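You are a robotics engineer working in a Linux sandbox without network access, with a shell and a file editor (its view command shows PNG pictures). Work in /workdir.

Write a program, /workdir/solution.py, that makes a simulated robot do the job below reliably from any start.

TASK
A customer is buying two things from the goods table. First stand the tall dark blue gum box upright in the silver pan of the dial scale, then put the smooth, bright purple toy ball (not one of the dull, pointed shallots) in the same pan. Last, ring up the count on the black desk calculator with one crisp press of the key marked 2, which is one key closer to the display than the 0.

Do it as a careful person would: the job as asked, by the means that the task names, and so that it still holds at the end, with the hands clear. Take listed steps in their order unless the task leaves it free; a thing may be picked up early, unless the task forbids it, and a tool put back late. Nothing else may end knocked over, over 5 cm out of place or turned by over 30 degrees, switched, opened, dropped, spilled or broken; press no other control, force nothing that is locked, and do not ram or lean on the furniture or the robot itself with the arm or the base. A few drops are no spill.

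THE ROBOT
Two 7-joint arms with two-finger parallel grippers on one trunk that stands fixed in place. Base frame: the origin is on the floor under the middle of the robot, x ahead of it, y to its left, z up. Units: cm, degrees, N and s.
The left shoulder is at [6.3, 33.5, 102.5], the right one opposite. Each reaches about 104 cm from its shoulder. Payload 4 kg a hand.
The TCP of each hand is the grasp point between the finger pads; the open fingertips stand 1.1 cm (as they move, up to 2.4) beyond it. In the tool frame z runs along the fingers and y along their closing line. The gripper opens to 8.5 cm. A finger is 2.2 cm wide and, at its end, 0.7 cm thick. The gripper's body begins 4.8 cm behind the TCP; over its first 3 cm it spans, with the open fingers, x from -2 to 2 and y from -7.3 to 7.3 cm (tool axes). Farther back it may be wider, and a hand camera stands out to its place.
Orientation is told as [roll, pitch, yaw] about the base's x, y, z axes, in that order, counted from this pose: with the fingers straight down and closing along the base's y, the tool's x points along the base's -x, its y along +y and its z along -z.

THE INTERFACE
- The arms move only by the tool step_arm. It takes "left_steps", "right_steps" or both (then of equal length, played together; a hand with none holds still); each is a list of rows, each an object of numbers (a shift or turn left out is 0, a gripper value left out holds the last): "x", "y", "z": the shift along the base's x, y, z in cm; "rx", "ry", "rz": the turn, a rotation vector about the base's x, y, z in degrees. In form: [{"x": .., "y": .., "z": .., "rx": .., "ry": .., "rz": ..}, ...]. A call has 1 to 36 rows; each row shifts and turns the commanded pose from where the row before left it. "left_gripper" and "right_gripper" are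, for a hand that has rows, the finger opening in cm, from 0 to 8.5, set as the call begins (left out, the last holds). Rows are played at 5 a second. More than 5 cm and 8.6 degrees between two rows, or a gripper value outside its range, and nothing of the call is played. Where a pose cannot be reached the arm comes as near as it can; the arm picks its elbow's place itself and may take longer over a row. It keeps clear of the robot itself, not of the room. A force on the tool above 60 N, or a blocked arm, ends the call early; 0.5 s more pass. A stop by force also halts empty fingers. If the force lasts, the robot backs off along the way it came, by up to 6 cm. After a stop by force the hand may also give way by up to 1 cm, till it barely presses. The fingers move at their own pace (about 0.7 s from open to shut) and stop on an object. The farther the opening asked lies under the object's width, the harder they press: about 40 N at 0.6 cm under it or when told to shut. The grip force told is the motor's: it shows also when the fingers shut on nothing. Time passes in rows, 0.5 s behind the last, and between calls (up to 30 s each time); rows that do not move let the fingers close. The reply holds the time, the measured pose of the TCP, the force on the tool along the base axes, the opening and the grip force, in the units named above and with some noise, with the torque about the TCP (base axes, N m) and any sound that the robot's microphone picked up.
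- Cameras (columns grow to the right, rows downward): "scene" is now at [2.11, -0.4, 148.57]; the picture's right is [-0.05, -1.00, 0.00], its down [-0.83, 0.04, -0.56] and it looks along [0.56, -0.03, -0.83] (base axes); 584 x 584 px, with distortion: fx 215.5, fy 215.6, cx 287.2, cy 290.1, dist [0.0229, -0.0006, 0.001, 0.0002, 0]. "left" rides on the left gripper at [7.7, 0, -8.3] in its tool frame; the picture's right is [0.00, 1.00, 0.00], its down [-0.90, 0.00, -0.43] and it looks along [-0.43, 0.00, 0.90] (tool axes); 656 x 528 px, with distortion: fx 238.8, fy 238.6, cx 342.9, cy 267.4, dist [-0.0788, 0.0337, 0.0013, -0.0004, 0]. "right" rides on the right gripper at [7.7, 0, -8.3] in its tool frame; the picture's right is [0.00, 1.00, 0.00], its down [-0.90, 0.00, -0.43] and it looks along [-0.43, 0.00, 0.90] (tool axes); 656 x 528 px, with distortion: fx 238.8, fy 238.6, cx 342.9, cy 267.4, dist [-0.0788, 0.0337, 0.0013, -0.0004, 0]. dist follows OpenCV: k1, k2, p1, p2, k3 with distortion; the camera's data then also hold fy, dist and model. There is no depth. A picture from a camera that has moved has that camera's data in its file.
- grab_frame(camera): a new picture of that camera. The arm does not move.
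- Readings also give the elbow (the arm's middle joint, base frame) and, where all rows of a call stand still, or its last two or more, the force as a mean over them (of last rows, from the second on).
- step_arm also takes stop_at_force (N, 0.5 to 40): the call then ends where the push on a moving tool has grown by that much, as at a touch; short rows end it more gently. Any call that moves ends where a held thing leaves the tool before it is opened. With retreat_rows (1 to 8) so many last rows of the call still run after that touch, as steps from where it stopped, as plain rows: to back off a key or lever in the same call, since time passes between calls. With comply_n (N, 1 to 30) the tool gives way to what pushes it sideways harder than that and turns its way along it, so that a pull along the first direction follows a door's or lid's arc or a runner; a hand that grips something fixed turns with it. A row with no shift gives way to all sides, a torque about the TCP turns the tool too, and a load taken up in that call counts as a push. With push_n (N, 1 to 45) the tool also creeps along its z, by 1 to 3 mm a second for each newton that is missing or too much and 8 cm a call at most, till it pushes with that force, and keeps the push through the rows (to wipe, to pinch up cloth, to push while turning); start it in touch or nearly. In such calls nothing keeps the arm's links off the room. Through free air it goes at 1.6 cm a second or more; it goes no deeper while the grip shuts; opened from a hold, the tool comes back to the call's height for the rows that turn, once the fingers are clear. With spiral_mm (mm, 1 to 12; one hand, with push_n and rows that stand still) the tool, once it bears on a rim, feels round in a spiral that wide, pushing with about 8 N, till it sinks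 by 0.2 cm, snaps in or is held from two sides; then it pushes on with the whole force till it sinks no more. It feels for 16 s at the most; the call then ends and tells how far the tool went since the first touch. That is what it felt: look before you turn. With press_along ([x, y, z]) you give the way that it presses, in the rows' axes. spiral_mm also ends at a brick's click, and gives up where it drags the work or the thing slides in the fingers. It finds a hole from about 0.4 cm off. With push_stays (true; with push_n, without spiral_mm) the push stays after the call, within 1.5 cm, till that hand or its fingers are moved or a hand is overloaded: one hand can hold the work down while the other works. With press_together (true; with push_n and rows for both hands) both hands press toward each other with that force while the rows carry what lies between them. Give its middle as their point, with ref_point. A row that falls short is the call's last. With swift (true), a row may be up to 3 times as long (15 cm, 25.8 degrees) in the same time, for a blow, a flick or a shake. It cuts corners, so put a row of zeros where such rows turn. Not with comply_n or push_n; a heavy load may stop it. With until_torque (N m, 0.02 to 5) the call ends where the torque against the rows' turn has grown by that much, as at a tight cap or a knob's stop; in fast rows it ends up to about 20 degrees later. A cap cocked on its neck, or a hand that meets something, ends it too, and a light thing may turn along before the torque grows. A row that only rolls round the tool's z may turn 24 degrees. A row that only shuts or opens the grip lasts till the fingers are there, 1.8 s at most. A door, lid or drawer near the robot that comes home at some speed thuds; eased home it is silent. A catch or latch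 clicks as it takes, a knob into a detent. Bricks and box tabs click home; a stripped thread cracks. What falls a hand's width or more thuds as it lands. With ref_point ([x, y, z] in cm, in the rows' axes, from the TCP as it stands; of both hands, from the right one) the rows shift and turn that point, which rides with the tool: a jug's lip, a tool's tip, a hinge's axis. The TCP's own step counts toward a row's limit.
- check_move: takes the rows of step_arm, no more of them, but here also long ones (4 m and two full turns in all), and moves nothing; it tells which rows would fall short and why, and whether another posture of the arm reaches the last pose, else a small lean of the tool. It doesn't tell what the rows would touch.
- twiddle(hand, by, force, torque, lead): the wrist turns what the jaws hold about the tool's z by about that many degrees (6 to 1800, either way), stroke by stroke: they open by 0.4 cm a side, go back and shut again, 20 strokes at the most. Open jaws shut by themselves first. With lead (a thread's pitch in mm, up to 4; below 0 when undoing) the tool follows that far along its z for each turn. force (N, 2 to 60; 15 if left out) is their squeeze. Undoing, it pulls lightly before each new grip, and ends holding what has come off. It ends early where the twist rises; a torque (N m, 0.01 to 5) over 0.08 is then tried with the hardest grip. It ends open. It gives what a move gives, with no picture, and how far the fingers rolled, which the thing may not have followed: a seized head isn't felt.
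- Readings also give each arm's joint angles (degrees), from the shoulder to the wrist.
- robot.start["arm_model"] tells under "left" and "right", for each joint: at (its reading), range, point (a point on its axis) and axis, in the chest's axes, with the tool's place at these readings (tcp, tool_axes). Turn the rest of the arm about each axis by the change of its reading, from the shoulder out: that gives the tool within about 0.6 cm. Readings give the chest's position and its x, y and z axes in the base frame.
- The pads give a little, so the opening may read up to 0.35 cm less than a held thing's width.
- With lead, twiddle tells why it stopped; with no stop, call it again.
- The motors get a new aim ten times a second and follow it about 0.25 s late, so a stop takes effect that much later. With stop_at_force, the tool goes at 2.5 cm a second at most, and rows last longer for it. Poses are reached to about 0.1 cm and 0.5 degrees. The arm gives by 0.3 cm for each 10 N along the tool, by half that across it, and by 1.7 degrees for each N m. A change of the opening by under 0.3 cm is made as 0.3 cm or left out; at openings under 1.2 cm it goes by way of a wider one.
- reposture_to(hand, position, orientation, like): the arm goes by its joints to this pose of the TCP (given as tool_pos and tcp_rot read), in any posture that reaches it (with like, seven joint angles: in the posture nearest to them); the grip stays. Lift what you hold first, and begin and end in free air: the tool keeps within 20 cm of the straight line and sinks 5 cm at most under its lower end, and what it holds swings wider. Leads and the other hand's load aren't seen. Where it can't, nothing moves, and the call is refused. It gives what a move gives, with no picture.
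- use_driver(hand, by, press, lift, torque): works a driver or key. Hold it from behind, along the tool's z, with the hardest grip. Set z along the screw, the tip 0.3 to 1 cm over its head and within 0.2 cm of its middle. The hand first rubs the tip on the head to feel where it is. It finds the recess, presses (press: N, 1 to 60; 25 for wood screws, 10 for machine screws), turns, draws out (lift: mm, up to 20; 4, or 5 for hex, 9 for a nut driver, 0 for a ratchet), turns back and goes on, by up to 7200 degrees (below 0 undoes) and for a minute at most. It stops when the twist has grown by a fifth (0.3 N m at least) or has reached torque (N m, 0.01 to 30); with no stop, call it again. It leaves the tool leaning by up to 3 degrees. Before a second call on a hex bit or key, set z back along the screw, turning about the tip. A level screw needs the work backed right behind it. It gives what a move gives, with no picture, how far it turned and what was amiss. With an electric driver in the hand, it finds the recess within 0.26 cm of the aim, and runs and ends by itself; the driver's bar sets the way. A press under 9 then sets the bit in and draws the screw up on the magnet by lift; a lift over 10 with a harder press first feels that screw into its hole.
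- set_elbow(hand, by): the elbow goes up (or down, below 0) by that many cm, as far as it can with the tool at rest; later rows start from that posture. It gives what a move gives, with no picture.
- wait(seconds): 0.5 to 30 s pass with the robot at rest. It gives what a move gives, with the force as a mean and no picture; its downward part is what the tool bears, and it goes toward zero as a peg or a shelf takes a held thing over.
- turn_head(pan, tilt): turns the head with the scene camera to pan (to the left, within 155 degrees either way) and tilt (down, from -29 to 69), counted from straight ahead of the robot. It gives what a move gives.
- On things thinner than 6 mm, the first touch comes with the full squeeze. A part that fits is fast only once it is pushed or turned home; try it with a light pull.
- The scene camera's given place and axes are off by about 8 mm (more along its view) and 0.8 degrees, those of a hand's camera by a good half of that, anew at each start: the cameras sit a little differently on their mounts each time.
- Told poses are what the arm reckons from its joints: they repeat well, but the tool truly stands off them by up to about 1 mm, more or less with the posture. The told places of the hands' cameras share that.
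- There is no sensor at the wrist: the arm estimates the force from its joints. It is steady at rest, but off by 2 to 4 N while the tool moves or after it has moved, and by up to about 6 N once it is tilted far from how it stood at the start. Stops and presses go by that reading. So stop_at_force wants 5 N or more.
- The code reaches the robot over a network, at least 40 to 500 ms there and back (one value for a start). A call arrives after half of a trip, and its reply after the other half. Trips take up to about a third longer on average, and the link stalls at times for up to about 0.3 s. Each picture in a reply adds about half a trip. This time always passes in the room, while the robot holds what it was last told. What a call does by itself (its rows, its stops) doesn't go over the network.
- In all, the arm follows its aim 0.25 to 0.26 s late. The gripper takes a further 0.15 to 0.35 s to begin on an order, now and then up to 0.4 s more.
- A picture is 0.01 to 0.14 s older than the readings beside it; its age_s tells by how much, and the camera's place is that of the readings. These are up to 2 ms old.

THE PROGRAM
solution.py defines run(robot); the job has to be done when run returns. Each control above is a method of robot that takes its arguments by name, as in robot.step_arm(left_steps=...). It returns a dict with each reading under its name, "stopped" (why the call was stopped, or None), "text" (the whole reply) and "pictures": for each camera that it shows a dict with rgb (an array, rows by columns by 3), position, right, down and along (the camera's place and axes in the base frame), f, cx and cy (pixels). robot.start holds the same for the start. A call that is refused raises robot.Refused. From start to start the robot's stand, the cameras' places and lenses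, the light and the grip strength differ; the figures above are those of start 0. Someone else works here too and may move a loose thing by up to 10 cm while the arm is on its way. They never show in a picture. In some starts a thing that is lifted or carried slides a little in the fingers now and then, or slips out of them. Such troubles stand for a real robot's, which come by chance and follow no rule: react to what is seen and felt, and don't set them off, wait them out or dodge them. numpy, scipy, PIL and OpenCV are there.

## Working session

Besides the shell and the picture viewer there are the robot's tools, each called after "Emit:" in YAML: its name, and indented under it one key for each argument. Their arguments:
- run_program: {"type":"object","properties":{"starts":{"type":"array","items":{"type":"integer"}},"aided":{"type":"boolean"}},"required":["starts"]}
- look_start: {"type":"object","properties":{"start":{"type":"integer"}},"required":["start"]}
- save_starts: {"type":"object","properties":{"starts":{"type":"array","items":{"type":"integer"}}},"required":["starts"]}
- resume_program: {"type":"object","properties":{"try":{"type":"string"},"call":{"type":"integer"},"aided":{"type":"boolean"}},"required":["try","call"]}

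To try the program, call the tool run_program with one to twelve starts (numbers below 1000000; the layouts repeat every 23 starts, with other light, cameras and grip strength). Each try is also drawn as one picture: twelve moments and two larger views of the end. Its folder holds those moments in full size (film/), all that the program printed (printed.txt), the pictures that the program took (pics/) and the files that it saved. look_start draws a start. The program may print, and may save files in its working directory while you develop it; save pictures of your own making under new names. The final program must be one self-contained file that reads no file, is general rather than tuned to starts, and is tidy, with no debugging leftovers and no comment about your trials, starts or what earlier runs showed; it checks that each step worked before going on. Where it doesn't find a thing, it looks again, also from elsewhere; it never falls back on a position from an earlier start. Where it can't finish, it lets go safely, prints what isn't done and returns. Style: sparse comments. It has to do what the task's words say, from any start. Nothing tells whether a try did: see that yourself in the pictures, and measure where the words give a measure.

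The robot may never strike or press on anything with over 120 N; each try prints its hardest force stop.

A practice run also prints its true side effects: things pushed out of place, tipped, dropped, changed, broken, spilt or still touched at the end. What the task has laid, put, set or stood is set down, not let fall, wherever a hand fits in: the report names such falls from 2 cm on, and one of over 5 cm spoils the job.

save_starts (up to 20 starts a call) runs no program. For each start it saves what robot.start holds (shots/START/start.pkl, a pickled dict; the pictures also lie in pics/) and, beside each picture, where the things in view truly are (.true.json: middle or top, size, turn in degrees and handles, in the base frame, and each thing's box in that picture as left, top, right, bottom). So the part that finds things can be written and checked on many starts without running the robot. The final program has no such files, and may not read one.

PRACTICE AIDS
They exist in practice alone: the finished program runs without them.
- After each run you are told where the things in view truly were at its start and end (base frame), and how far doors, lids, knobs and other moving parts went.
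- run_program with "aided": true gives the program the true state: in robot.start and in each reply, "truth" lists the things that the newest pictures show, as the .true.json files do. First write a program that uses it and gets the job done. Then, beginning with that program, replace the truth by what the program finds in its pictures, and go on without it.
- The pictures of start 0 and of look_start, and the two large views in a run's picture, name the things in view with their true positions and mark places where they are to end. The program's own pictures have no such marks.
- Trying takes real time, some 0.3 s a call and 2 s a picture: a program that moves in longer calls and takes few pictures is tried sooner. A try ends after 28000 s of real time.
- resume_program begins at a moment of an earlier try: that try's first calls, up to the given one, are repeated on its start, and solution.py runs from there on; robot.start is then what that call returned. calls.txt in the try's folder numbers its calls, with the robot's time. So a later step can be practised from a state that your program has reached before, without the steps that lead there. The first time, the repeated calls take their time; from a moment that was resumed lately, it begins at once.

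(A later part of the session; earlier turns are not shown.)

```bash
cd /workdir && cat src/p0.py src/p1.py
```

```text
"""Stand the gum box in the scale pan, lay the toy ball beside it, then press 2 on the calculator.

The hand cameras calibrate themselves on a survey of the table, which also gives a stereo map of
all that is in the way. Things are located by fitting their outlines to the pictures.
Units: cm, degrees and N, in the base frame.
"""
from copy import copy
from functools import cached_property
from itertools import combinations, product
from typing import NamedTuple

import cv2
import numpy as np
from scipy.optimize import least_squares
from scipy.spatial import cKDTree
from scipy.spatial.transform import Rotation

BOX_HALF = np.array([4.25, 2.4, 8.25])
BALL_RADIUS = 1.7
KEY_PITCH = np.array([2.83, 2.89])
KEY_HALF = 1.22
KEY_CROWN = 0.25  # a key's top above its outline
DISPLAY_MIDDLE = np.array([1.41, 9.5, 0.0])  # from key 2; y runs toward the display
WORK_HEIGHTS = np.arange(45.0, 108.0, 0.5)

HANDS = ("left", "right")
SHOULDERS = {"left": np.array([6.3, 33.5, 102.5]), "right": np.array([6.3, -33.5, 102.5])}
WRIST_LENGTH = 31.0
SQUEEZE = 0.38  # cm under a thing's width: it holds, and doesn't crush a carton

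# Tool poses as x, y, z, azimuth, tilt and roll. The half rolls bring the cameras on top.
HALF_ROLLS = {"left": (38, 30, 112, 0, 5, -90), "right": (44, -28, 112, 0, 5, 90)}
RESTS = {"left": (48, 20, 112, 0, 15), "right": (40, -42, 112, 0, 15)}
VIEWPOINTS = {"right": [(46, -36, 106, 15, 22), (42, -16, 106, 10, 20), (56, -6, 108, 20, 30), (60, -24, 108, 5, 22)],
              "left": [(46, 4, 108, -25, 22), (62, -4, 108, -30, 32), (72, 14, 106, -15, 30), (58, 28, 108, -5, 25)]}
SURVEY_SHIFTS = [(0, 0, 0), (4, 9, 2), (-5, -9, 2)]

UP = np.array([0.0, 0.0, 1.0])
TOOL_DOWN = np.diag([-1.0, 1.0, -1.0])


class Unfinished(Exception):
    """The job cannot go on."""


# ---------------------------------------------------------------- geometry

class Pose(NamedTuple):
    """A place and its axes (as columns), or a batch of them."""
    place: np.ndarray
    axes: np.ndarray

    def points(self, local):
        return self.place[..., None, :] + local @ np.swapaxes(self.axes, -1, -2)

    def local(self, points):
        return (points - self.place[..., None, :]) @ self.axes

    def shifted(self, by):
        return Pose(self.place + by, self.axes)

    def backed(self, by):
        return self.shifted(-by * self.axes[..., 2])

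    def then(self, other):
        return Pose(self.place + other.place @ self.axes.T, self.axes @ other.axes)

    def inverse(self):
        return Pose(-self.place @ self.axes, self.axes.T)


def unit(vectors):
    return vectors / np.linalg.norm(vectors, axis=-1, keepdims=True)


def turn(rotation_vector):
    return Rotation.from_rotvec(rotation_vector, degrees=True).as_matrix()


def heading(azimuth):
    angle = np.radians(azimuth)
    return np.stack([np.cos(angle), np.sin(angle), np.zeros_like(angle)], -1)


def azimuth_of(vector):
    return np.degrees(np.arctan2(vector[1], vector[0]))


def leaning(azimuth, tilt, roll=180):
    """Tool axes with the fingers `tilt` off straight down toward `azimuth`; the camera is on top."""
    return turn(azimuth * UP) @ turn([0, -tilt, 0]) @ TOOL_DOWN @ turn(roll * UP)


def tool_pose(x, y, z, *angles):
    return Pose(np.array([x, y, z], float), leaning(*angles))


def batch(poses):
    return Pose(*map(np.array, zip(*poses)))


def difference(start, goal):
    """The shift and the rotation vector that lead from one pose to the other."""
    return goal.place - start.place, Rotation.from_matrix(goal.axes @ start.axes.T).as_rotvec(degrees=True)


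def apart(one, two):
    return np.linalg.norm(one.place - two.place)


def nudged(pose, change):
    """The pose after shifts and turns (six numbers, or rows of them) in its own axes."""
    return pose.then(Pose(change[..., :3], turn(change[..., 3:])))


def fingertip_reach(opening):
    return np.sqrt(5.7 ** 2 - (opening / 2 - 0.6) ** 2) - 3.28


def gripper_spheres(opening):
    """Rows of x, y, z and radius in the tool frame."""
    tip, pad, knee = fingertip_reach(opening), opening / 2, 5.4 + 0.1 * opening
    quarter = [(0.8, pad + 0.33, tip - 0.33, 0.35), (0, pad + 0.33, tip - 0.33, 0.35),
               (0.5, pad + 0.62, tip - 1.3, 0.63), (0.5, pad + 0.65, tip - 2.6, 0.65),
               (0.75, pad + 2.2, tip - 4.3, 0.8), (1.2, pad + 0.9, tip - 4.2, 0.75),
               (0.6, (pad + 2.2 + knee) / 2, (tip - 11.5) / 2, 0.85), (0.6, knee, -7.2, 0.9), (0.6, 4.2, -7.8, 0.9),
               (1.3, (pad + 1.9) / 2, (tip - 11.8) / 2, 0.7), (1, 1, -6, 1.2), (0, 2, -8.3, 2.2)]
    return np.unique([(i * x, j * y, z, r) for x, y, z, r in quarter for i in (1, -1) for j in (1, -1)], axis=0)


def hand_spheres(opening):
    """The gripper with its camera and the wrist."""
    half = [(2.4, 0, -11.2, 1.6), (-2.4, 0, -11.2, 1.6), (0, 2.4, -11.2, 1.6), (-4.2, 0.7, -9, 1.25),
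            (-4.2, 0.7, -11, 1.25), (8.5, 0, -9.7, 2.0), (5.5, 0, -11.5, 0.9), (7, 1.1, -14.7, 1.6),
            (7, 3.2, -14.7, 1.6), (4.5, 2.7, -14.7, 1.6), (0, 0, -12.5, 4.0), (0, 0, -16, 4.1), (0, 0, -20, 4.2),
            (0, 0, -24, 4.6), (0, 0, -28, 5.0), (0, 0, -32, 5.5)]
    wrist = np.unique([(x, j * y, z, r) for x, y, z, r in half for j in (1, -1)], axis=0)
    return np.vstack([gripper_spheres(opening), wrist])


# ---------------------------------------------------------------- pictures

def ramp(values, low, high):
    return np.clip((values - low) / (high - low), 0, 1)


def colour_field(rgb, name):
    """How well each pixel fits the named colour, from 0 to 1."""
    red, green, blue = cv2.split(rgb)
    total = red + green + blue + 15
    bluish = (blue - red) / total
    if name == "dark blue":
        return ramp(bluish, -0.12, 0.16) * ramp((red + 2) / (blue + 2), 0.22, 0.42) * ramp(total, 520, 220)
    if name == "purple":
        purplish = (np.minimum(red, blue) - green) / (total + 100)
        return ramp(purplish, 0.0, 0.11) * ramp(bluish, -0.08, 0.08) * ramp(bluish, 0.45, 0.3)
    if name == "green":
        return ramp((green - np.maximum(red, blue)) / total, 0.0, 0.07)
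    if name == "orange":
        return ramp(-bluish, 0.2, 0.4) * ramp((green - blue) / total, 0.05, 0.14)
    return np.log(total) / np.log(780)


class View:
    """An undistorted picture from a hand camera."""

    def __init__(self, hand, picture, tool, opening):
        self.hand, self.tool, self.opening = hand, tool, opening
        self.focal = np.array([picture["f"], picture.get("fy", picture["f"])])
        self.centre = np.array([picture["cx"], picture["cy"]])
        lens = np.array([[self.focal[0], 0, self.centre[0]], [0, self.focal[1], self.centre[1]], [0, 0, 1]])
        self.rgb = cv2.undistort(picture["rgb"], lens, np.array(picture.get("dist", np.zeros(5)), float))
        axes = np.column_stack([picture["right"], picture["down"], picture["along"]])
        self.told = Pose(np.array(picture["position"], float), Rotation.from_matrix(axes).as_matrix())
        self.correct(np.zeros(6))

    def correct(self, mount_error):
        self.pose = nudged(self.told, mount_error)
        self.fields = {}
        self.free = np.zeros(self.rgb.shape[:2], np.uint8)
        self.free[8:-8, 12:-12] = 1
        spheres = gripper_spheres(self.opening)
        centres = self.tool.points(spheres[:, :3])
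        radii = self.focal[0] * (spheres[:, 3] + 0.45) / self.pose.local(centres)[:, 2]
        for u, v, radius in zip(*self.project(centres), radii):
            cv2.circle(self.free, (int(u), int(v)), int(radius), 0, -1)
        self.free[int(self.centre[1] + 0.65 * self.focal[1]):] = 0

    def project(self, points):
        x, y, z = np.moveaxis((points - self.pose.place) @ self.pose.axes, -1, 0)
        z = np.maximum(z, 0.01)
        return self.centre[0] + self.focal[0] * x / z, self.centre[1] + self.focal[1] * y / z

    def sights(self, pixels):
        """Directions through pixels, in the camera's axes."""
        flat = (pixels - self.centre) / self.focal
        return np.concatenate([flat, np.ones_like(flat[..., :1])], -1)

    def rays(self, pixels):
        return self.sights(pixels) @ self.pose.axes.T

    def masked(self, image):
        image[self.free == 0] = np.nan
        return image

    def field(self, name):
        """A colour field, or the smoothed picture for "tone"; NaN where the gripper hides the scene."""
        if name not in self.fields:
            rgb = cv2.GaussianBlur(self.rgb.astype(np.float32), (0, 0), 0.9)
            self.fields[name] = self.masked(np.sqrt(rgb) if name == "tone" else np.float32(colour_field(rgb, name)))
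        return self.fields[name]

    def sample(self, name, points):
        """The field where points (rows by columns by 3) appear."""
        return read(self.field(name), *self.project(points))

    @cached_property
    def features(self):
        grey = cv2.cvtColor(self.rgb, cv2.COLOR_RGB2GRAY) / 255
        sift = cv2.SIFT_create(1200, contrastThreshold=0.015, enable_precise_upscale=True)
        keys, marks = sift.detectAndCompute(np.uint8(255 * grey ** 0.7), self.free)
        if len(keys) < 2:
            return np.zeros((2, 3)), np.zeros((2, 128))
        return self.sights(np.array([key.pt for key in keys])), np.sqrt(marks / marks.sum(1, keepdims=True))


def read(image, u, v):
    return cv2.remap(image, np.float32(u), np.float32(v), cv2.INTER_LINEAR, borderValue=(np.nan,) * 3)


def matched_features(views):
    pairs = []
    for first, second in combinations(views, 2):
        likeness = first.features[1] @ second.features[1].T
        match = likeness.argmax(1)
        rival, best = np.partition(likeness, -2, axis=1)[:, -2:].T
        good = (likeness.argmax(0)[match] == np.arange(len(match))) & (1 - best < 0.6 * (1 - rival))
        if good.sum() >= 8 and np.linalg.norm(first.told.place - second.told.place) > 5:
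            pairs.append((first, first.features[0][good], second, second.features[0][match[good]]))
    return pairs


def mount_errors(views, pairs, expected, firmness):
    """Each camera's shift and turn on its mount: those that make the rays of matched features meet."""
    def misses(errors):
        poses = {view: nudged(view.told, errors.reshape(2, 6)[HANDS.index(view.hand)]) for view in views}
        pixels = [np.tile(firmness * (errors.reshape(2, 6) - expected), 20).ravel()]
        for first, a, second, b in pairs:
            one, two = poses[first], poses[second]
            essential = one.axes.T @ np.cross(np.eye(3), one.place - two.place) @ two.axes
            lines = np.hstack([(a @ essential)[:, :2], (b @ essential.T)[:, :2]])
            pixels.append(first.focal[0] * np.sum(a @ essential * b, 1) / np.linalg.norm(lines, axis=1))
        return np.concatenate(pixels)

    errors = expected.ravel()
    for tolerance in (3.0, 1.0, 0.4):
        errors = least_squares(misses, errors, loss="cauchy", f_scale=tolerance).x
    for view in views:
        view.correct(errors.reshape(2, 6)[HANDS.index(view.hand)])
    return errors.reshape(2, 6)


def edge_pixels(view, count=8000):
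    tone = view.field("tone")
    across, down = (np.nan_to_num(np.abs(cv2.Sobel(tone, -1, *order)).sum(2)) for order in ((1, 0), (0, 1)))
    strength = np.hypot(across, down) * cv2.erode(view.free, np.ones((9, 9), np.uint8))
    crest = [(strength >= np.roll(strength, 1, axis)) & (strength > np.roll(strength, -1, axis)) for axis in (1, 0)]
    rows, columns = np.nonzero(np.where(across > down, *crest))
    keep = (columns + rows // 2) % 2 == 0
    pixels = np.column_stack([columns, rows])[keep]
    pixels = pixels[unit(view.rays(pixels))[:, 2] < -0.3]
    return pixels[np.argsort(-strength[pixels[:, 1], pixels[:, 0]])[:count]]


def edge_points(view, others):
    """The view's edges in space: each at the height where its patch agrees best with the other views."""
    def normalised(patches):
        patches = patches.reshape(len(patches), -1)
        level = patches @ averaging
        patches = patches - np.tile(level, 9)
        return patches / np.sqrt(np.einsum("ij,ij->i", patches, patches) + 0.3)[:, None], level

    averaging = np.tile(np.eye(3, dtype=np.float32), (9, 1)) / 9
    pixels = edge_pixels(view)[:, None] + np.array(list(product((-2, 0, 2), repeat=2)))
    patch, level = normalised(view.field("tone")[pixels[..., 1], pixels[..., 0]])
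    rays = view.rays(pixels)
    rays /= rays[..., 2:]
    agreement = np.zeros((len(others), len(WORK_HEIGHTS), len(pixels)), np.float32)
    for other, scores in zip(others, agreement):
        origin = np.float32((view.pose.place - other.pose.place) @ other.pose.axes)[:, None, None]
        slope = np.float32(np.moveaxis(rays @ other.pose.axes, -1, 0)).copy()
        (fx, fy), (cx, cy) = np.float32(other.focal), np.float32(other.centre)
        for k, height in enumerate(WORK_HEIGHTS):
            x, y, z = origin + slope * np.float32(height - view.pose.place[2])
            z = np.maximum(z, 0.01)
            seen, seen_level = normalised(read(other.field("tone"), cx + fx * x / z, cy + fy * y / z))
            scores[k] = np.einsum("ij,ij->i", patch, seen) - 0.05 * np.abs(level - seen_level).sum(1)
    scores = np.sort(np.nan_to_num(agreement, copy=False), axis=0)[-3:].mean(0)
    peak = np.clip(scores.argmax(0), 1, len(WORK_HEIGHTS) - 2)
    below, best, above = (scores[peak + k, np.arange(len(peak))] for k in (-1, 0, 1))
    heights = WORK_HEIGHTS[peak] + 0.25 * (above - below) / np.maximum(2 * best - above - below, 1e-6)
    rival = np.where(np.abs(WORK_HEIGHTS[:, None] - heights) > 2.5, scores, 0).max(0)
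    sure = (best > 0.7) & (best > rival + 0.05) & (best >= np.maximum(below, above))
    return (view.pose.place + rays[:, 4] * (heights - view.pose.place[2])[:, None])[sure]


class Survey(NamedTuple):
    views: list
    cloud: np.ndarray


def point_cloud(views):
    """Edge points of the scene that at least two views bear out."""
    def neighbours(view):
        others = [other for other in views if np.linalg.norm(other.pose.place - view.pose.place) > 3]
        return sorted(others, key=lambda other: np.linalg.norm(other.pose.place - view.pose.place))[:5]

    clouds = [edge_points(view, neighbours(view)) for view in views]
    points = np.vstack(clouds)
    witnesses = sum(np.isfinite(cKDTree(cloud).query(points, distance_upper_bound=0.8)[0]) for cloud in clouds)
    points = points[witnesses >= 2]
    return points[cKDTree(points).query_ball_point(points, 1.2, return_length=True) >= 5]
```

```bash
cd /workdir && cat src/p2.py
```

```text
# ---------------------------------------------------------------- things

def contrast(view, colour, edges, outward, margin):
    """How much more of the colour lies inside the edge points than outside, within a margin and a pixel or so."""
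    reach = outward * (margin + 1.3 * np.linalg.norm(edges - view.pose.place, axis=-1, keepdims=True) / view.focal[0])
    steps = [view.sample(colour, edges - step) - view.sample(colour, edges + step) for step in (reach, reach / 2)]
    return np.nan_to_num((steps[0] + steps[1]) / 2)


def sharpness(view, edges, outward, margin):
    """How clearly the picture changes across the edge points, from 0 to 1."""
    step = np.linalg.norm(contrast(view, "tone", edges, outward, margin), axis=-1)
    return step / (step + 2)


class Thing:
    """A known shape. `score` tells how well a batch of poses fits one view."""
    name = colour = None
    spot = np.zeros(3)  # a point of that colour, in the thing's own axes
    yaws = (0,)
    spread = (0.7, 0.7, 0.7, 0, 0, 0)
    enough = 0.3

    def __init__(self):
        self.pose = None
        self.random = np.random.default_rng(0)

    def score(self, view, poses, margin):
        raise NotImplementedError

    def rate(self, views, poses, margin):
        return np.sort([self.score(view, poses, margin) for view in views], axis=0)[-4:].mean(0)

    def fit(self, views, guess, spread, rounds=16, count=200):
        """Cross-entropy search around a guess, from coarse to fine. Gives the pose and its rating."""
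        mean, scatter = np.zeros(6), np.diag(np.array(spread, float))
        for margin in np.geomspace(np.clip(0.7 * max(spread[:3]), 0.1, 1.4), 0.02, rounds):
            changes = mean + self.random.standard_normal((count, len(scatter))) @ scatter
            elite = changes[np.argsort(-self.rate(views, nudged(guess, changes), margin))[:count // 8]]
            mean = elite.mean(0)
            scatter = np.vstack([(elite - mean) / np.sqrt(len(elite)), 0.5 * scatter[:len(elite)]])
        return nudged(guess, mean), self.rate(views, nudged(guess, mean[None]), 0.2)[0]

    def find(self, survey):
        """Searches along the rays of the colour's blobs. Tells whether the thing was found."""
        views = survey.views
        spots = colour_spots(views, self.colour, max(self.spread[0], 0.8))
        guesses, ratings = [], []
        for yaw in self.yaws if len(spots) else ():
            axes = turn(yaw * UP)
            places = spots - axes @ self.spot
            guesses += [Pose(place, axes) for place in places]
            ratings += list(self.rate(views, Pose(places, np.tile(axes, (len(places), 1, 1))), 1.0))
        seeds = []
        for k in np.argsort(ratings)[::-1]:
            if len(seeds) < 6 and sum(np.linalg.norm(guesses[k].place - seed.place) < 12 for seed in seeds) < 2:
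                seeds.append(guesses[k])
        fits = [self.fit(views, seed, self.spread) for seed in seeds]
        return self.adopt(*max(fits, key=lambda fit: fit[1], default=(None, 0)))

    def follow(self, views, spread, leniency=1.0):
        pose, rating = self.fit(views, self.pose, spread)
        return self.adopt(pose, rating / leniency)

    def adopt(self, pose, rating):
        if rating >= self.enough:
            self.pose = pose
        return rating >= self.enough


def colour_spots(views, colour, cell):
    """Places that have the colour in several views."""
    places = [np.zeros((0, 3))]
    for view in views:
        mask = cv2.morphologyEx(np.uint8(view.field(colour) > 0.7), cv2.MORPH_OPEN, np.ones((3, 3), np.uint8))
        _, _, stats, middles = cv2.connectedComponentsWithStats(mask)
        for ray in view.rays(middles[1 + np.argsort(-stats[1:, cv2.CC_STAT_AREA])[:12]]):
            if ray[2] < -0.2:
                places.append(view.pose.place + np.outer(WORK_HEIGHTS - view.pose.place[2], ray / ray[2]))
    places = thinned(np.vstack(places), cell)
    if not len(places):
        return places
    votes = np.sum([view.sample(colour, places[:, None])[:, 0] > 0.5 for view in views], axis=0)
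    return places[votes >= min(3, len(views))][:4000]


def thinned(points, cell):
    return points[np.unique(np.floor(points / cell).astype(int), axis=0, return_index=True)[1]]


def box_edges():
    """Points along a box's twelve edges, with each one's direction and its two faces' normals."""
    rows = []
    for axis, one, two in product(range(3), (1, -1), (1, -1)):
        along, first, second = np.roll(np.eye(3), -axis, axis=0) * [[1], [one], [two]]
        for share in np.linspace(-0.85, 0.85, 4 + int(BOX_HALF[axis] / 2)):
            rows.append(((along * share + first + second) * BOX_HALF, along, first, second))
    return np.moveaxis(np.array(rows), 1, 0)


class Box(Thing):
    name, colour = "gum box", "dark blue"
    yaws = range(0, 180, 30)
    spread = (2.0, 2.0, 2.0, 0, 0, 15)
    enough = 0.55
    width, height = 2 * BOX_HALF[1:]
    body = np.array(list(product(np.linspace(-1, 1, 4), (-1, 1), np.linspace(-1, 1, 7)))) * BOX_HALF
    padding = 0.0
    points, along, first, second = box_edges()
    inside = np.array(list(product((-0.6, 0, 0.6), (-0.5, 0.5), (-0.5, 0, 0.5, 0.85)))) * BOX_HALF

    def score(self, view, poses, margin):
        sight = unit(self.points - poses.local(view.pose.place[None]))
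        outline = np.sum(sight * self.first, -1) * np.sum(sight * self.second, -1) < 0
        outward = unit(np.cross(self.along, sight))
        outward *= np.sign(np.sum(outward * (self.first + self.second), -1, keepdims=True))
        edges, outward = poses.points(self.points), outward @ np.swapaxes(poses.axes, 1, 2)
        steps = contrast(view, self.colour, edges, outward, margin) + sharpness(view, edges, outward, margin)
        filled = np.nan_to_num(view.sample(self.colour, poses.points(self.inside)), nan=0.5).mean(1)
        return filled * np.sum(steps * outline, 1) / np.maximum(outline.sum(1), 1)

    def distance(self, points):
        beyond = np.abs((points - self.pose.place) @ self.pose.axes) - BOX_HALF
        return np.linalg.norm(np.maximum(beyond, 0), axis=-1) + np.minimum(beyond.max(-1), 0)

    def tilt(self):
        return np.degrees(np.arccos(min(self.pose.axes[2, 2], 1.0)))


class Ball(Thing):
    name, colour = "toy ball", "purple"
    enough = 0.35
    width = height = 2 * BALL_RADIUS
    body, padding = np.zeros((1, 3)), BALL_RADIUS

    def distance(self, points):
        return np.linalg.norm(points - self.pose.place, axis=-1) - BALL_RADIUS

    def score(self, view, poses, margin):
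        sight = poses.place - view.pose.place
        across = unit(np.cross(sight, view.pose.axes[:, 0]))
        ring = heading(np.arange(0, 360, 12))[:, :2] @ np.stack([across, unit(np.cross(sight, across))], 1)
        radius = BALL_RADIUS / np.sqrt(np.maximum(1 - BALL_RADIUS ** 2 / np.sum(sight ** 2, 1), 0.1))
        outline = poses.place[:, None] + ring * radius[:, None, None]
        purple = contrast(view, self.colour, outline, ring, margin).mean(1)
        return np.sqrt(np.maximum(purple, 0)) * sharpness(view, outline, ring, margin).mean(1)


def key_place(column, row):
    """From key 2: columns count to the right, rows toward the display."""
    return np.array([*(KEY_PITCH * (column, row)), 0.0])


class Keypad(Thing):
    """Its pose is the top of key 2. The row below holds the orange C, the 0 and the green equals key."""
    name, colour = "calculator", "green"
    spot = key_place(1, -1)
    yaws = range(0, 360, 10)
    spread = (0.4, 0.4, 0.5, 0, 0, 4)
    enough = 0.2
    sides = heading(np.arange(0, 360, 90))
    outward = np.tile(sides, (16, 1))
    borders = np.repeat([key_place(*key) for key in product(range(-1, 3), repeat=2)], 4, axis=0) + KEY_HALF * outward

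    def score(self, view, poses, margin):
        green, orange = (view.sample(colour, poses.points(key_place(column, -1) + 0.7 * self.sides)).mean(1)
                         for colour, column in (("green", 1), ("orange", -1)))
        marks = np.nan_to_num(green) * np.nan_to_num(orange, nan=0.5)
        outward = self.outward @ np.swapaxes(poses.axes, 1, 2)
        grid = contrast(view, "light", poses.points(self.borders), outward, 0.08).mean(1)
        return np.sqrt(np.minimum(marks, 0.5)) * (0.2 + 12 * grid)

    def digits(self, view):
        """The dark marks on the display, each scaled to one size; None if it is hidden."""
        down, right = np.mgrid[1.0:-1.0:-0.05, -4.4:4.4:0.05]
        light = view.sample("light", self.pose.points(DISPLAY_MIDDLE + np.stack([right, down, 0 * down], -1)))
        if np.isnan(light).any():
            return None
        ink = np.uint8(light < np.median(light) - 0.5 * (np.median(light) - np.percentile(light, 1)))
        _, labels, stats, _ = cv2.connectedComponentsWithStats(ink)
        return [cv2.resize(np.float32(labels[y:y + h, x:x + w] == k), (12, 20), interpolation=cv2.INTER_AREA)
                for k, (x, y, w, h, _) in enumerate(stats) if k and h > 18 and 7 < w < 60 and x > 0]


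class Pan(Thing):
    """Its pose is the middle of the rim."""
    name = "scale pan"
    enough = 0.42
    radius = depth = None
    ring = heading(np.arange(0, 360, 5))

    def score(self, view, poses, margin):
        return sharpness(view, poses.place[:, None] + self.radius * self.ring, self.ring, margin).mean(1)

    def find(self, survey):
        """Takes the most complete level ring of a pan's size that has a floor a little below it."""
        cloud, best, found = survey.cloud, 0.45, False
        for height in WORK_HEIGHTS:
            layer = thinned(cloud[np.abs(cloud[:, 2] - height) < 0.6], 0.5)
            for middle, radius in circles(layer[:, :2], self.random) if len(layer) > 40 else ():
                away = np.linalg.norm(cloud[:, :2] - middle, axis=1)
                rim = cloud[(np.abs(away - radius) < 0.4) & (np.abs(cloud[:, 2] - height) < 0.6)]
                floor = cloud[(away < 0.4 * radius) & (np.abs(height - 5 - cloud[:, 2]) < 3), 2]
                share = len(np.unique(azimuth_of((rim[:, :2] - middle).T) // 5)) / 72
                if share > best and len(floor) > 15:
                    best, found = share, True
                    x, y, self.radius = least_squares(
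                        lambda c: np.linalg.norm(rim[:, :2] - c[:2], axis=1) - c[2], [*middle, radius]).x
                    self.pose = Pose(np.array([x, y, np.median(rim[:, 2])]), np.eye(3))
                    self.depth = self.depth or self.pose.place[2] - np.median(floor)
        return found

    def floor(self):
        return self.pose.place - self.depth * UP

    def distance(self, points):
        """To the bowl, and to the scale's column under it."""
        offset = points - self.pose.place
        flat = np.stack([np.hypot(offset[..., 0], offset[..., 1]), offset[..., 2]], -1)
        profile = np.array([(0, -1), (0.5, -1), (0.69, -0.78), (0.83, -0.42), (0.93, 0), (1.03, 0)])
        profile = np.vstack([profile * (self.radius, self.depth), [(0.5 * self.radius, -60)]])
        gaps = []
        for start, end in [*zip(profile[:5], profile[1:6]), (profile[1], profile[6])]:
            share = np.clip((flat - start) @ (end - start) / np.sum((end - start) ** 2), 0, 1)
            gaps.append(np.linalg.norm(flat - start - share[..., None] * (end - start), axis=-1))
        return np.min(gaps, axis=0)


def circles(points, random, sizes=(9.0, 14.5)):
    """The few circles through random triples of points that meet the most points."""
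    triples = points[random.integers(len(points), size=(3000, 3))]
    chords = triples[:, 1:] - triples[:, :1]
    usable = np.abs(np.linalg.det(chords)) > 10
    reach = np.linalg.solve(chords[usable], np.sum(chords[usable] ** 2, -1, keepdims=True) / 2)[..., 0]
    radii = np.linalg.norm(reach, axis=1)
    sized = (radii > sizes[0]) & (radii < sizes[1])
    middles, radii = (triples[usable, 0] + reach)[sized], radii[sized]
    met = np.sum(np.abs(np.linalg.norm(points - middles[:, None], axis=-1) - radii[:, None]) < 0.3, axis=1)
    return [(middles[k], radii[k]) for k in np.argsort(-met)[:3]]


class Pads(Thing):
    """The gripper's own finger pads. Their pose is the tool's."""

    def score(self, view, poses, margin):
        tip, inner = fingertip_reach(view.opening) - 0.08, view.opening / 2
        top, bottom, outer, root = 0.86, -1.08, inner + 0.84, tip - 3.53
        lines = [((bottom, inner, tip), (top, inner, tip), (0, -1, 0)),
                 ((bottom, inner, tip), (bottom, inner, root), (-1, 0, 0)),
                 ((top, outer, tip), (top, outer, root), (0, 1, 0)),
                 ((top, inner, tip), (top, outer, tip), (0, 0, 1)),
                 ((top, inner, root), (top, outer, root), (0, 0, 1))]
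        edges = np.vstack([np.linspace(start, end, 8)[1:-1] for start, end, _ in lines])
        across = np.repeat([line[2] for line in lines], 6, axis=0)
        edges, across = (np.vstack([rows, rows * (1, -1, 1)]) for rows in (edges, across))
        return sharpness(view, poses.points(edges), across @ view.tool.axes.T, margin).mean(1)


def calibrate(views):
    """Corrects the views and gives each camera's mounting error. The pads fix what features leave loose."""
    pairs = matched_features(views)
    if len(pairs) < len(views):
        raise Unfinished("the pictures have too little in common to calibrate the cameras")
    errors = mount_errors(views, pairs, np.zeros((2, 6)), 0.1)
    for hand, error in zip(HANDS, errors):
        own = [view for view in views if view.hand == hand]
        blend = copy(own[-1])
        blend.rgb, blend.free, blend.fields = np.mean([view.rgb for view in own], 0), np.ones_like(blend.free), {}
        pads, rating = Pads().fit([blend], blend.tool, (0.2, 0.2, 0.3, 0, 0, 0))
        if rating > 0.4:
            error[:3] -= (pads.place - blend.tool.place) @ blend.told.axes
    return dict(zip(HANDS, mount_errors(views, pairs, errors, np.repeat([30, 0.1], 3))))
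```

```bash
cd /workdir && cat src/p3.py
```

```text
# ---------------------------------------------------------------- planning

def overreach(hand, poses):
    """How far the wrist lies outside the arm's easy range."""
    span = np.linalg.norm(poses.backed(WRIST_LENGTH).place - SHOULDERS[hand], axis=-1)
    return np.maximum(span - 69, 0) + np.maximum(28 - span, 0)


def other(hand):
    return HANDS[1 - HANDS.index(hand)]


def loaded_spheres(thing, grip):
    """The hand with a thing in it; `grip` is the thing's pose in the tool frame."""
    load = np.column_stack([grip.points(thing.body), np.full(len(thing.body), thing.padding)])
    return np.vstack([hand_spheres(thing.width), load])


class Obstacles:
    """Cloud points, taken as solid down to a level, and shapes that know their own distance."""
    climbs = np.vstack([UP] + [np.cos(slant) * UP + np.sin(slant) * heading(np.arange(0, 360, 30))
                               for slant in np.radians((20, 45, 70))])

    def __init__(self, cloud, level, shapes):
        tops = thinned(cloud[np.argsort(-cloud[:, 2])], (0.4, 0.4, 1000))
        drops = np.arange(0, WORK_HEIGHTS[-1] - WORK_HEIGHTS[0], 0.6)
        self.tree = cKDTree(np.vstack([tops[tops[:, 2] - drop > level] - drop * UP for drop in drops]))
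        self.shapes = shapes

    def gaps(self, poses, spheres):
        points = poses.points(spheres[:, :3])
        distances = [np.minimum(self.tree.query(points, distance_upper_bound=15)[0], 15)]
        return np.min(distances + [shape.distance(points) for shape in self.shapes], axis=0) - spheres[:, 3]

    def ranked(self, options, spheres, run_in):
        """Options (hand, tool pose, cost) that have room and reach, the best first."""
        poses = batch([option[1] for option in options])
        gaps = np.min([self.gaps(poses.shifted(run_in(poses) * share), spheres) for share in (0, 0.3, 0.6, 1)], axis=0)
        beyond = np.array([overreach(hand, pose) for hand, pose, _ in options])
        costs = np.exp(-gaps / 0.6).sum(1) + beyond + [option[2] for option in options]
        return [options[k][:2] for k in np.argsort(costs) if gaps[k].min() > -0.5 and beyond[k] < 2.5]

    def route(self, hand, start, goal, spheres, room=2.5, margin=3.0):
        """Both ends climb out of the clutter until a straight way joins them. Gives the way out and the way in."""
        ends = [start], [goal]
        share = np.linspace(0, 1, 25)[:, None]
        for _ in range(70):
            shift, spin = difference(ends[0][-1], ends[1][-1])
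            line = Pose(ends[0][-1].place + share * shift, turn(share * spin) @ ends[0][-1].axes)
            gaps = self.gaps(line, spheres).min(1)
            if gaps.min() >= margin:
                return ends[0][1:], ends[1][::-1]
            cramped = gaps[[0, -1]] < margin
            end = ends[cramped.argmax() if cramped.any() else int(shift[2] < 0)]
            steps = end[-1].shifted(1.5 * self.climbs)
            merit = np.minimum(self.gaps(steps, spheres).min(1), room) + 0.8 * self.climbs[:, 2]
            end.append(Pose(steps.place[np.argmax(merit - overreach(hand, steps))], steps.axes))
        raise Unfinished(f"there is no free way for the {hand} hand")


def azimuths(hand, place, step):
    """Directions in which this hand can lean toward a place, each with its turn from the easiest."""
    easiest = azimuth_of(place - SHOULDERS[hand])
    return [(easiest + off, abs(off)) for off in np.arange(-72, 73, step)]


def box_grasps(box):
    """Across the narrow side and well below the top, as far on as the knuckles allow."""
    for hand, side, tilt, below in product(HANDS, (1, -1), (56, 62, 68), (5.5, 4.0, 2.5)):
        ahead = side * box.pose.axes[:, 0]
        if ahead @ unit(box.pose.place - SHOULDERS[hand]) > 0:
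            bite = 2.3 * np.sin(np.radians(tilt)) - 1.95 * np.cos(np.radians(tilt))
            place = box.pose.place + (BOX_HALF[2] - below) * UP + (bite - BOX_HALF[0]) * ahead
            yield hand, Pose(place, leaning(azimuth_of(ahead), tilt)), 0.03 * abs(tilt - 63) - 0.4 * below


def ball_grasps(ball):
    for hand, tilt in product(HANDS, range(8, 45, 4)):
        for azimuth, off in azimuths(hand, ball.pose.place, 4):
            yield hand, Pose(ball.pose.place, leaning(azimuth, tilt)).backed(1.2), 0.002 * off + 0.01 * tilt


def box_places(hand, grip, pan, box, ball):
    """In the pan's middle, but for a little room on the ball's side."""
    for spin in range(-40, 41, 10):
        axes = turn((azimuth_of(box.pose.axes[:, 0]) + spin) * UP)
        aside = -0.7 * axes[:, 1] * np.sign(axes[:, 1] @ (ball.pose.place - pan.pose.place))
        yield hand, Pose(pan.floor() + BOX_HALF[2] * UP + aside, axes).then(grip.inverse()), 0.02 * abs(spin)


def ball_places(hand, grip, pan):
    for (azimuth, off), slant, share, tilt in product(azimuths(hand, pan.floor(), 8), (-20, 0, 20),
                                                      (0.3, 0.35, 0.4, 0.45, 0.5), range(28, 53, 4)):
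        place = pan.floor() + BALL_RADIUS * UP - share * pan.radius * heading(azimuth + slant)
        axes = leaning(azimuth, tilt)
        yield hand, Pose(place - axes @ grip.place, axes), 0.003 * (off + abs(slant))


def key_touches(keypad):
    """The shut fingers' lower edge on the middle of the key."""
    edge = np.array([-1.1, 0, fingertip_reach(0)])
    for hand, tilt in product(HANDS, (28, 32, 36, 40, 44)):
        for azimuth, off in azimuths(hand, keypad.pose.place, 8):
            axes = leaning(azimuth, tilt)
            place = keypad.pose.place + KEY_CROWN * UP - axes @ edge
            yield hand, Pose(place, axes), 0.004 * off + 0.01 * abs(tilt - 34)


# ---------------------------------------------------------------- arms

def rows_to(start, way, step, spin_step):
    rows = []
    for goal in way:
        shift, spin = difference(start, goal)
        count = max(1, int(np.ceil(max(np.linalg.norm(shift) / step, np.linalg.norm(spin) / spin_step) - 0.01)))
        rows += [dict(zip(("x", "y", "z", "rx", "ry", "rz"), (np.r_[shift, spin] / count).tolist()))] * count
        start = goal
    return rows


class Arms:
    def __init__(self, robot):
        self.robot, self.readings = robot, robot.start
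        self.mounts = {hand: np.zeros(6) for hand in HANDS}

    def tool(self, hand):
        axes = Rotation.from_euler("xyz", self.readings[hand + "_tcp_rot"], degrees=True).as_matrix() @ TOOL_DOWN
        return Pose(np.array(self.readings[hand + "_tool_pos"], float), axes)

    def opening(self, hand):
        return float(np.clip(self.readings[hand + "_grip_width"], 0, 8.5))

    def look(self, hand, reply=None):
        picture = (reply or self.robot.grab_frame(camera=hand))["pictures"][hand]
        view = View(hand, picture, self.tool(hand), self.opening(hand))
        view.correct(self.mounts[hand])
        return view

    def play(self, hand, rows, **options):
        self.readings = self.robot.step_arm(**{hand + "_steps": rows}, **options)
        return self.readings["stopped"]

    def set_opening(self, hand, opening):
        self.play(hand, [{"z": 0.0}] * 3, **{hand + "_gripper": float(opening)})

    def reaches(self, hand, way):
        way = way[::-1][::len(way) // 36 + 1][::-1]
        reply = self.robot.check_move(**{hand + "_steps": rows_to(self.tool(hand), way, 400, 180)})
        return "fall short" not in reply["text"]

    def move(self, hand, way, step=4.0, feel=None):
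        """False if the tool felt a touch of `feel` newtons or lost its load on the way."""
        rows = rows_to(self.tool(hand), way, step, min(7.5, 3 * step + 1))
        for first in range(0, len(rows), 36):
            stopped = self.play(hand, rows[first:first + 36], **({"stop_at_force": feel} if feel else {}))
            if stopped and (feel or "left the tool" in stopped):
                return False
            if stopped:
                raise Unfinished(f"the {hand} arm was {stopped}")
        if way:
            shift, spin = difference(self.tool(hand), way[-1])
            if np.linalg.norm(shift) > 1 or np.linalg.norm(spin) > 4:
                raise Unfinished(f"the {hand} arm did not reach its pose")
        return True
```

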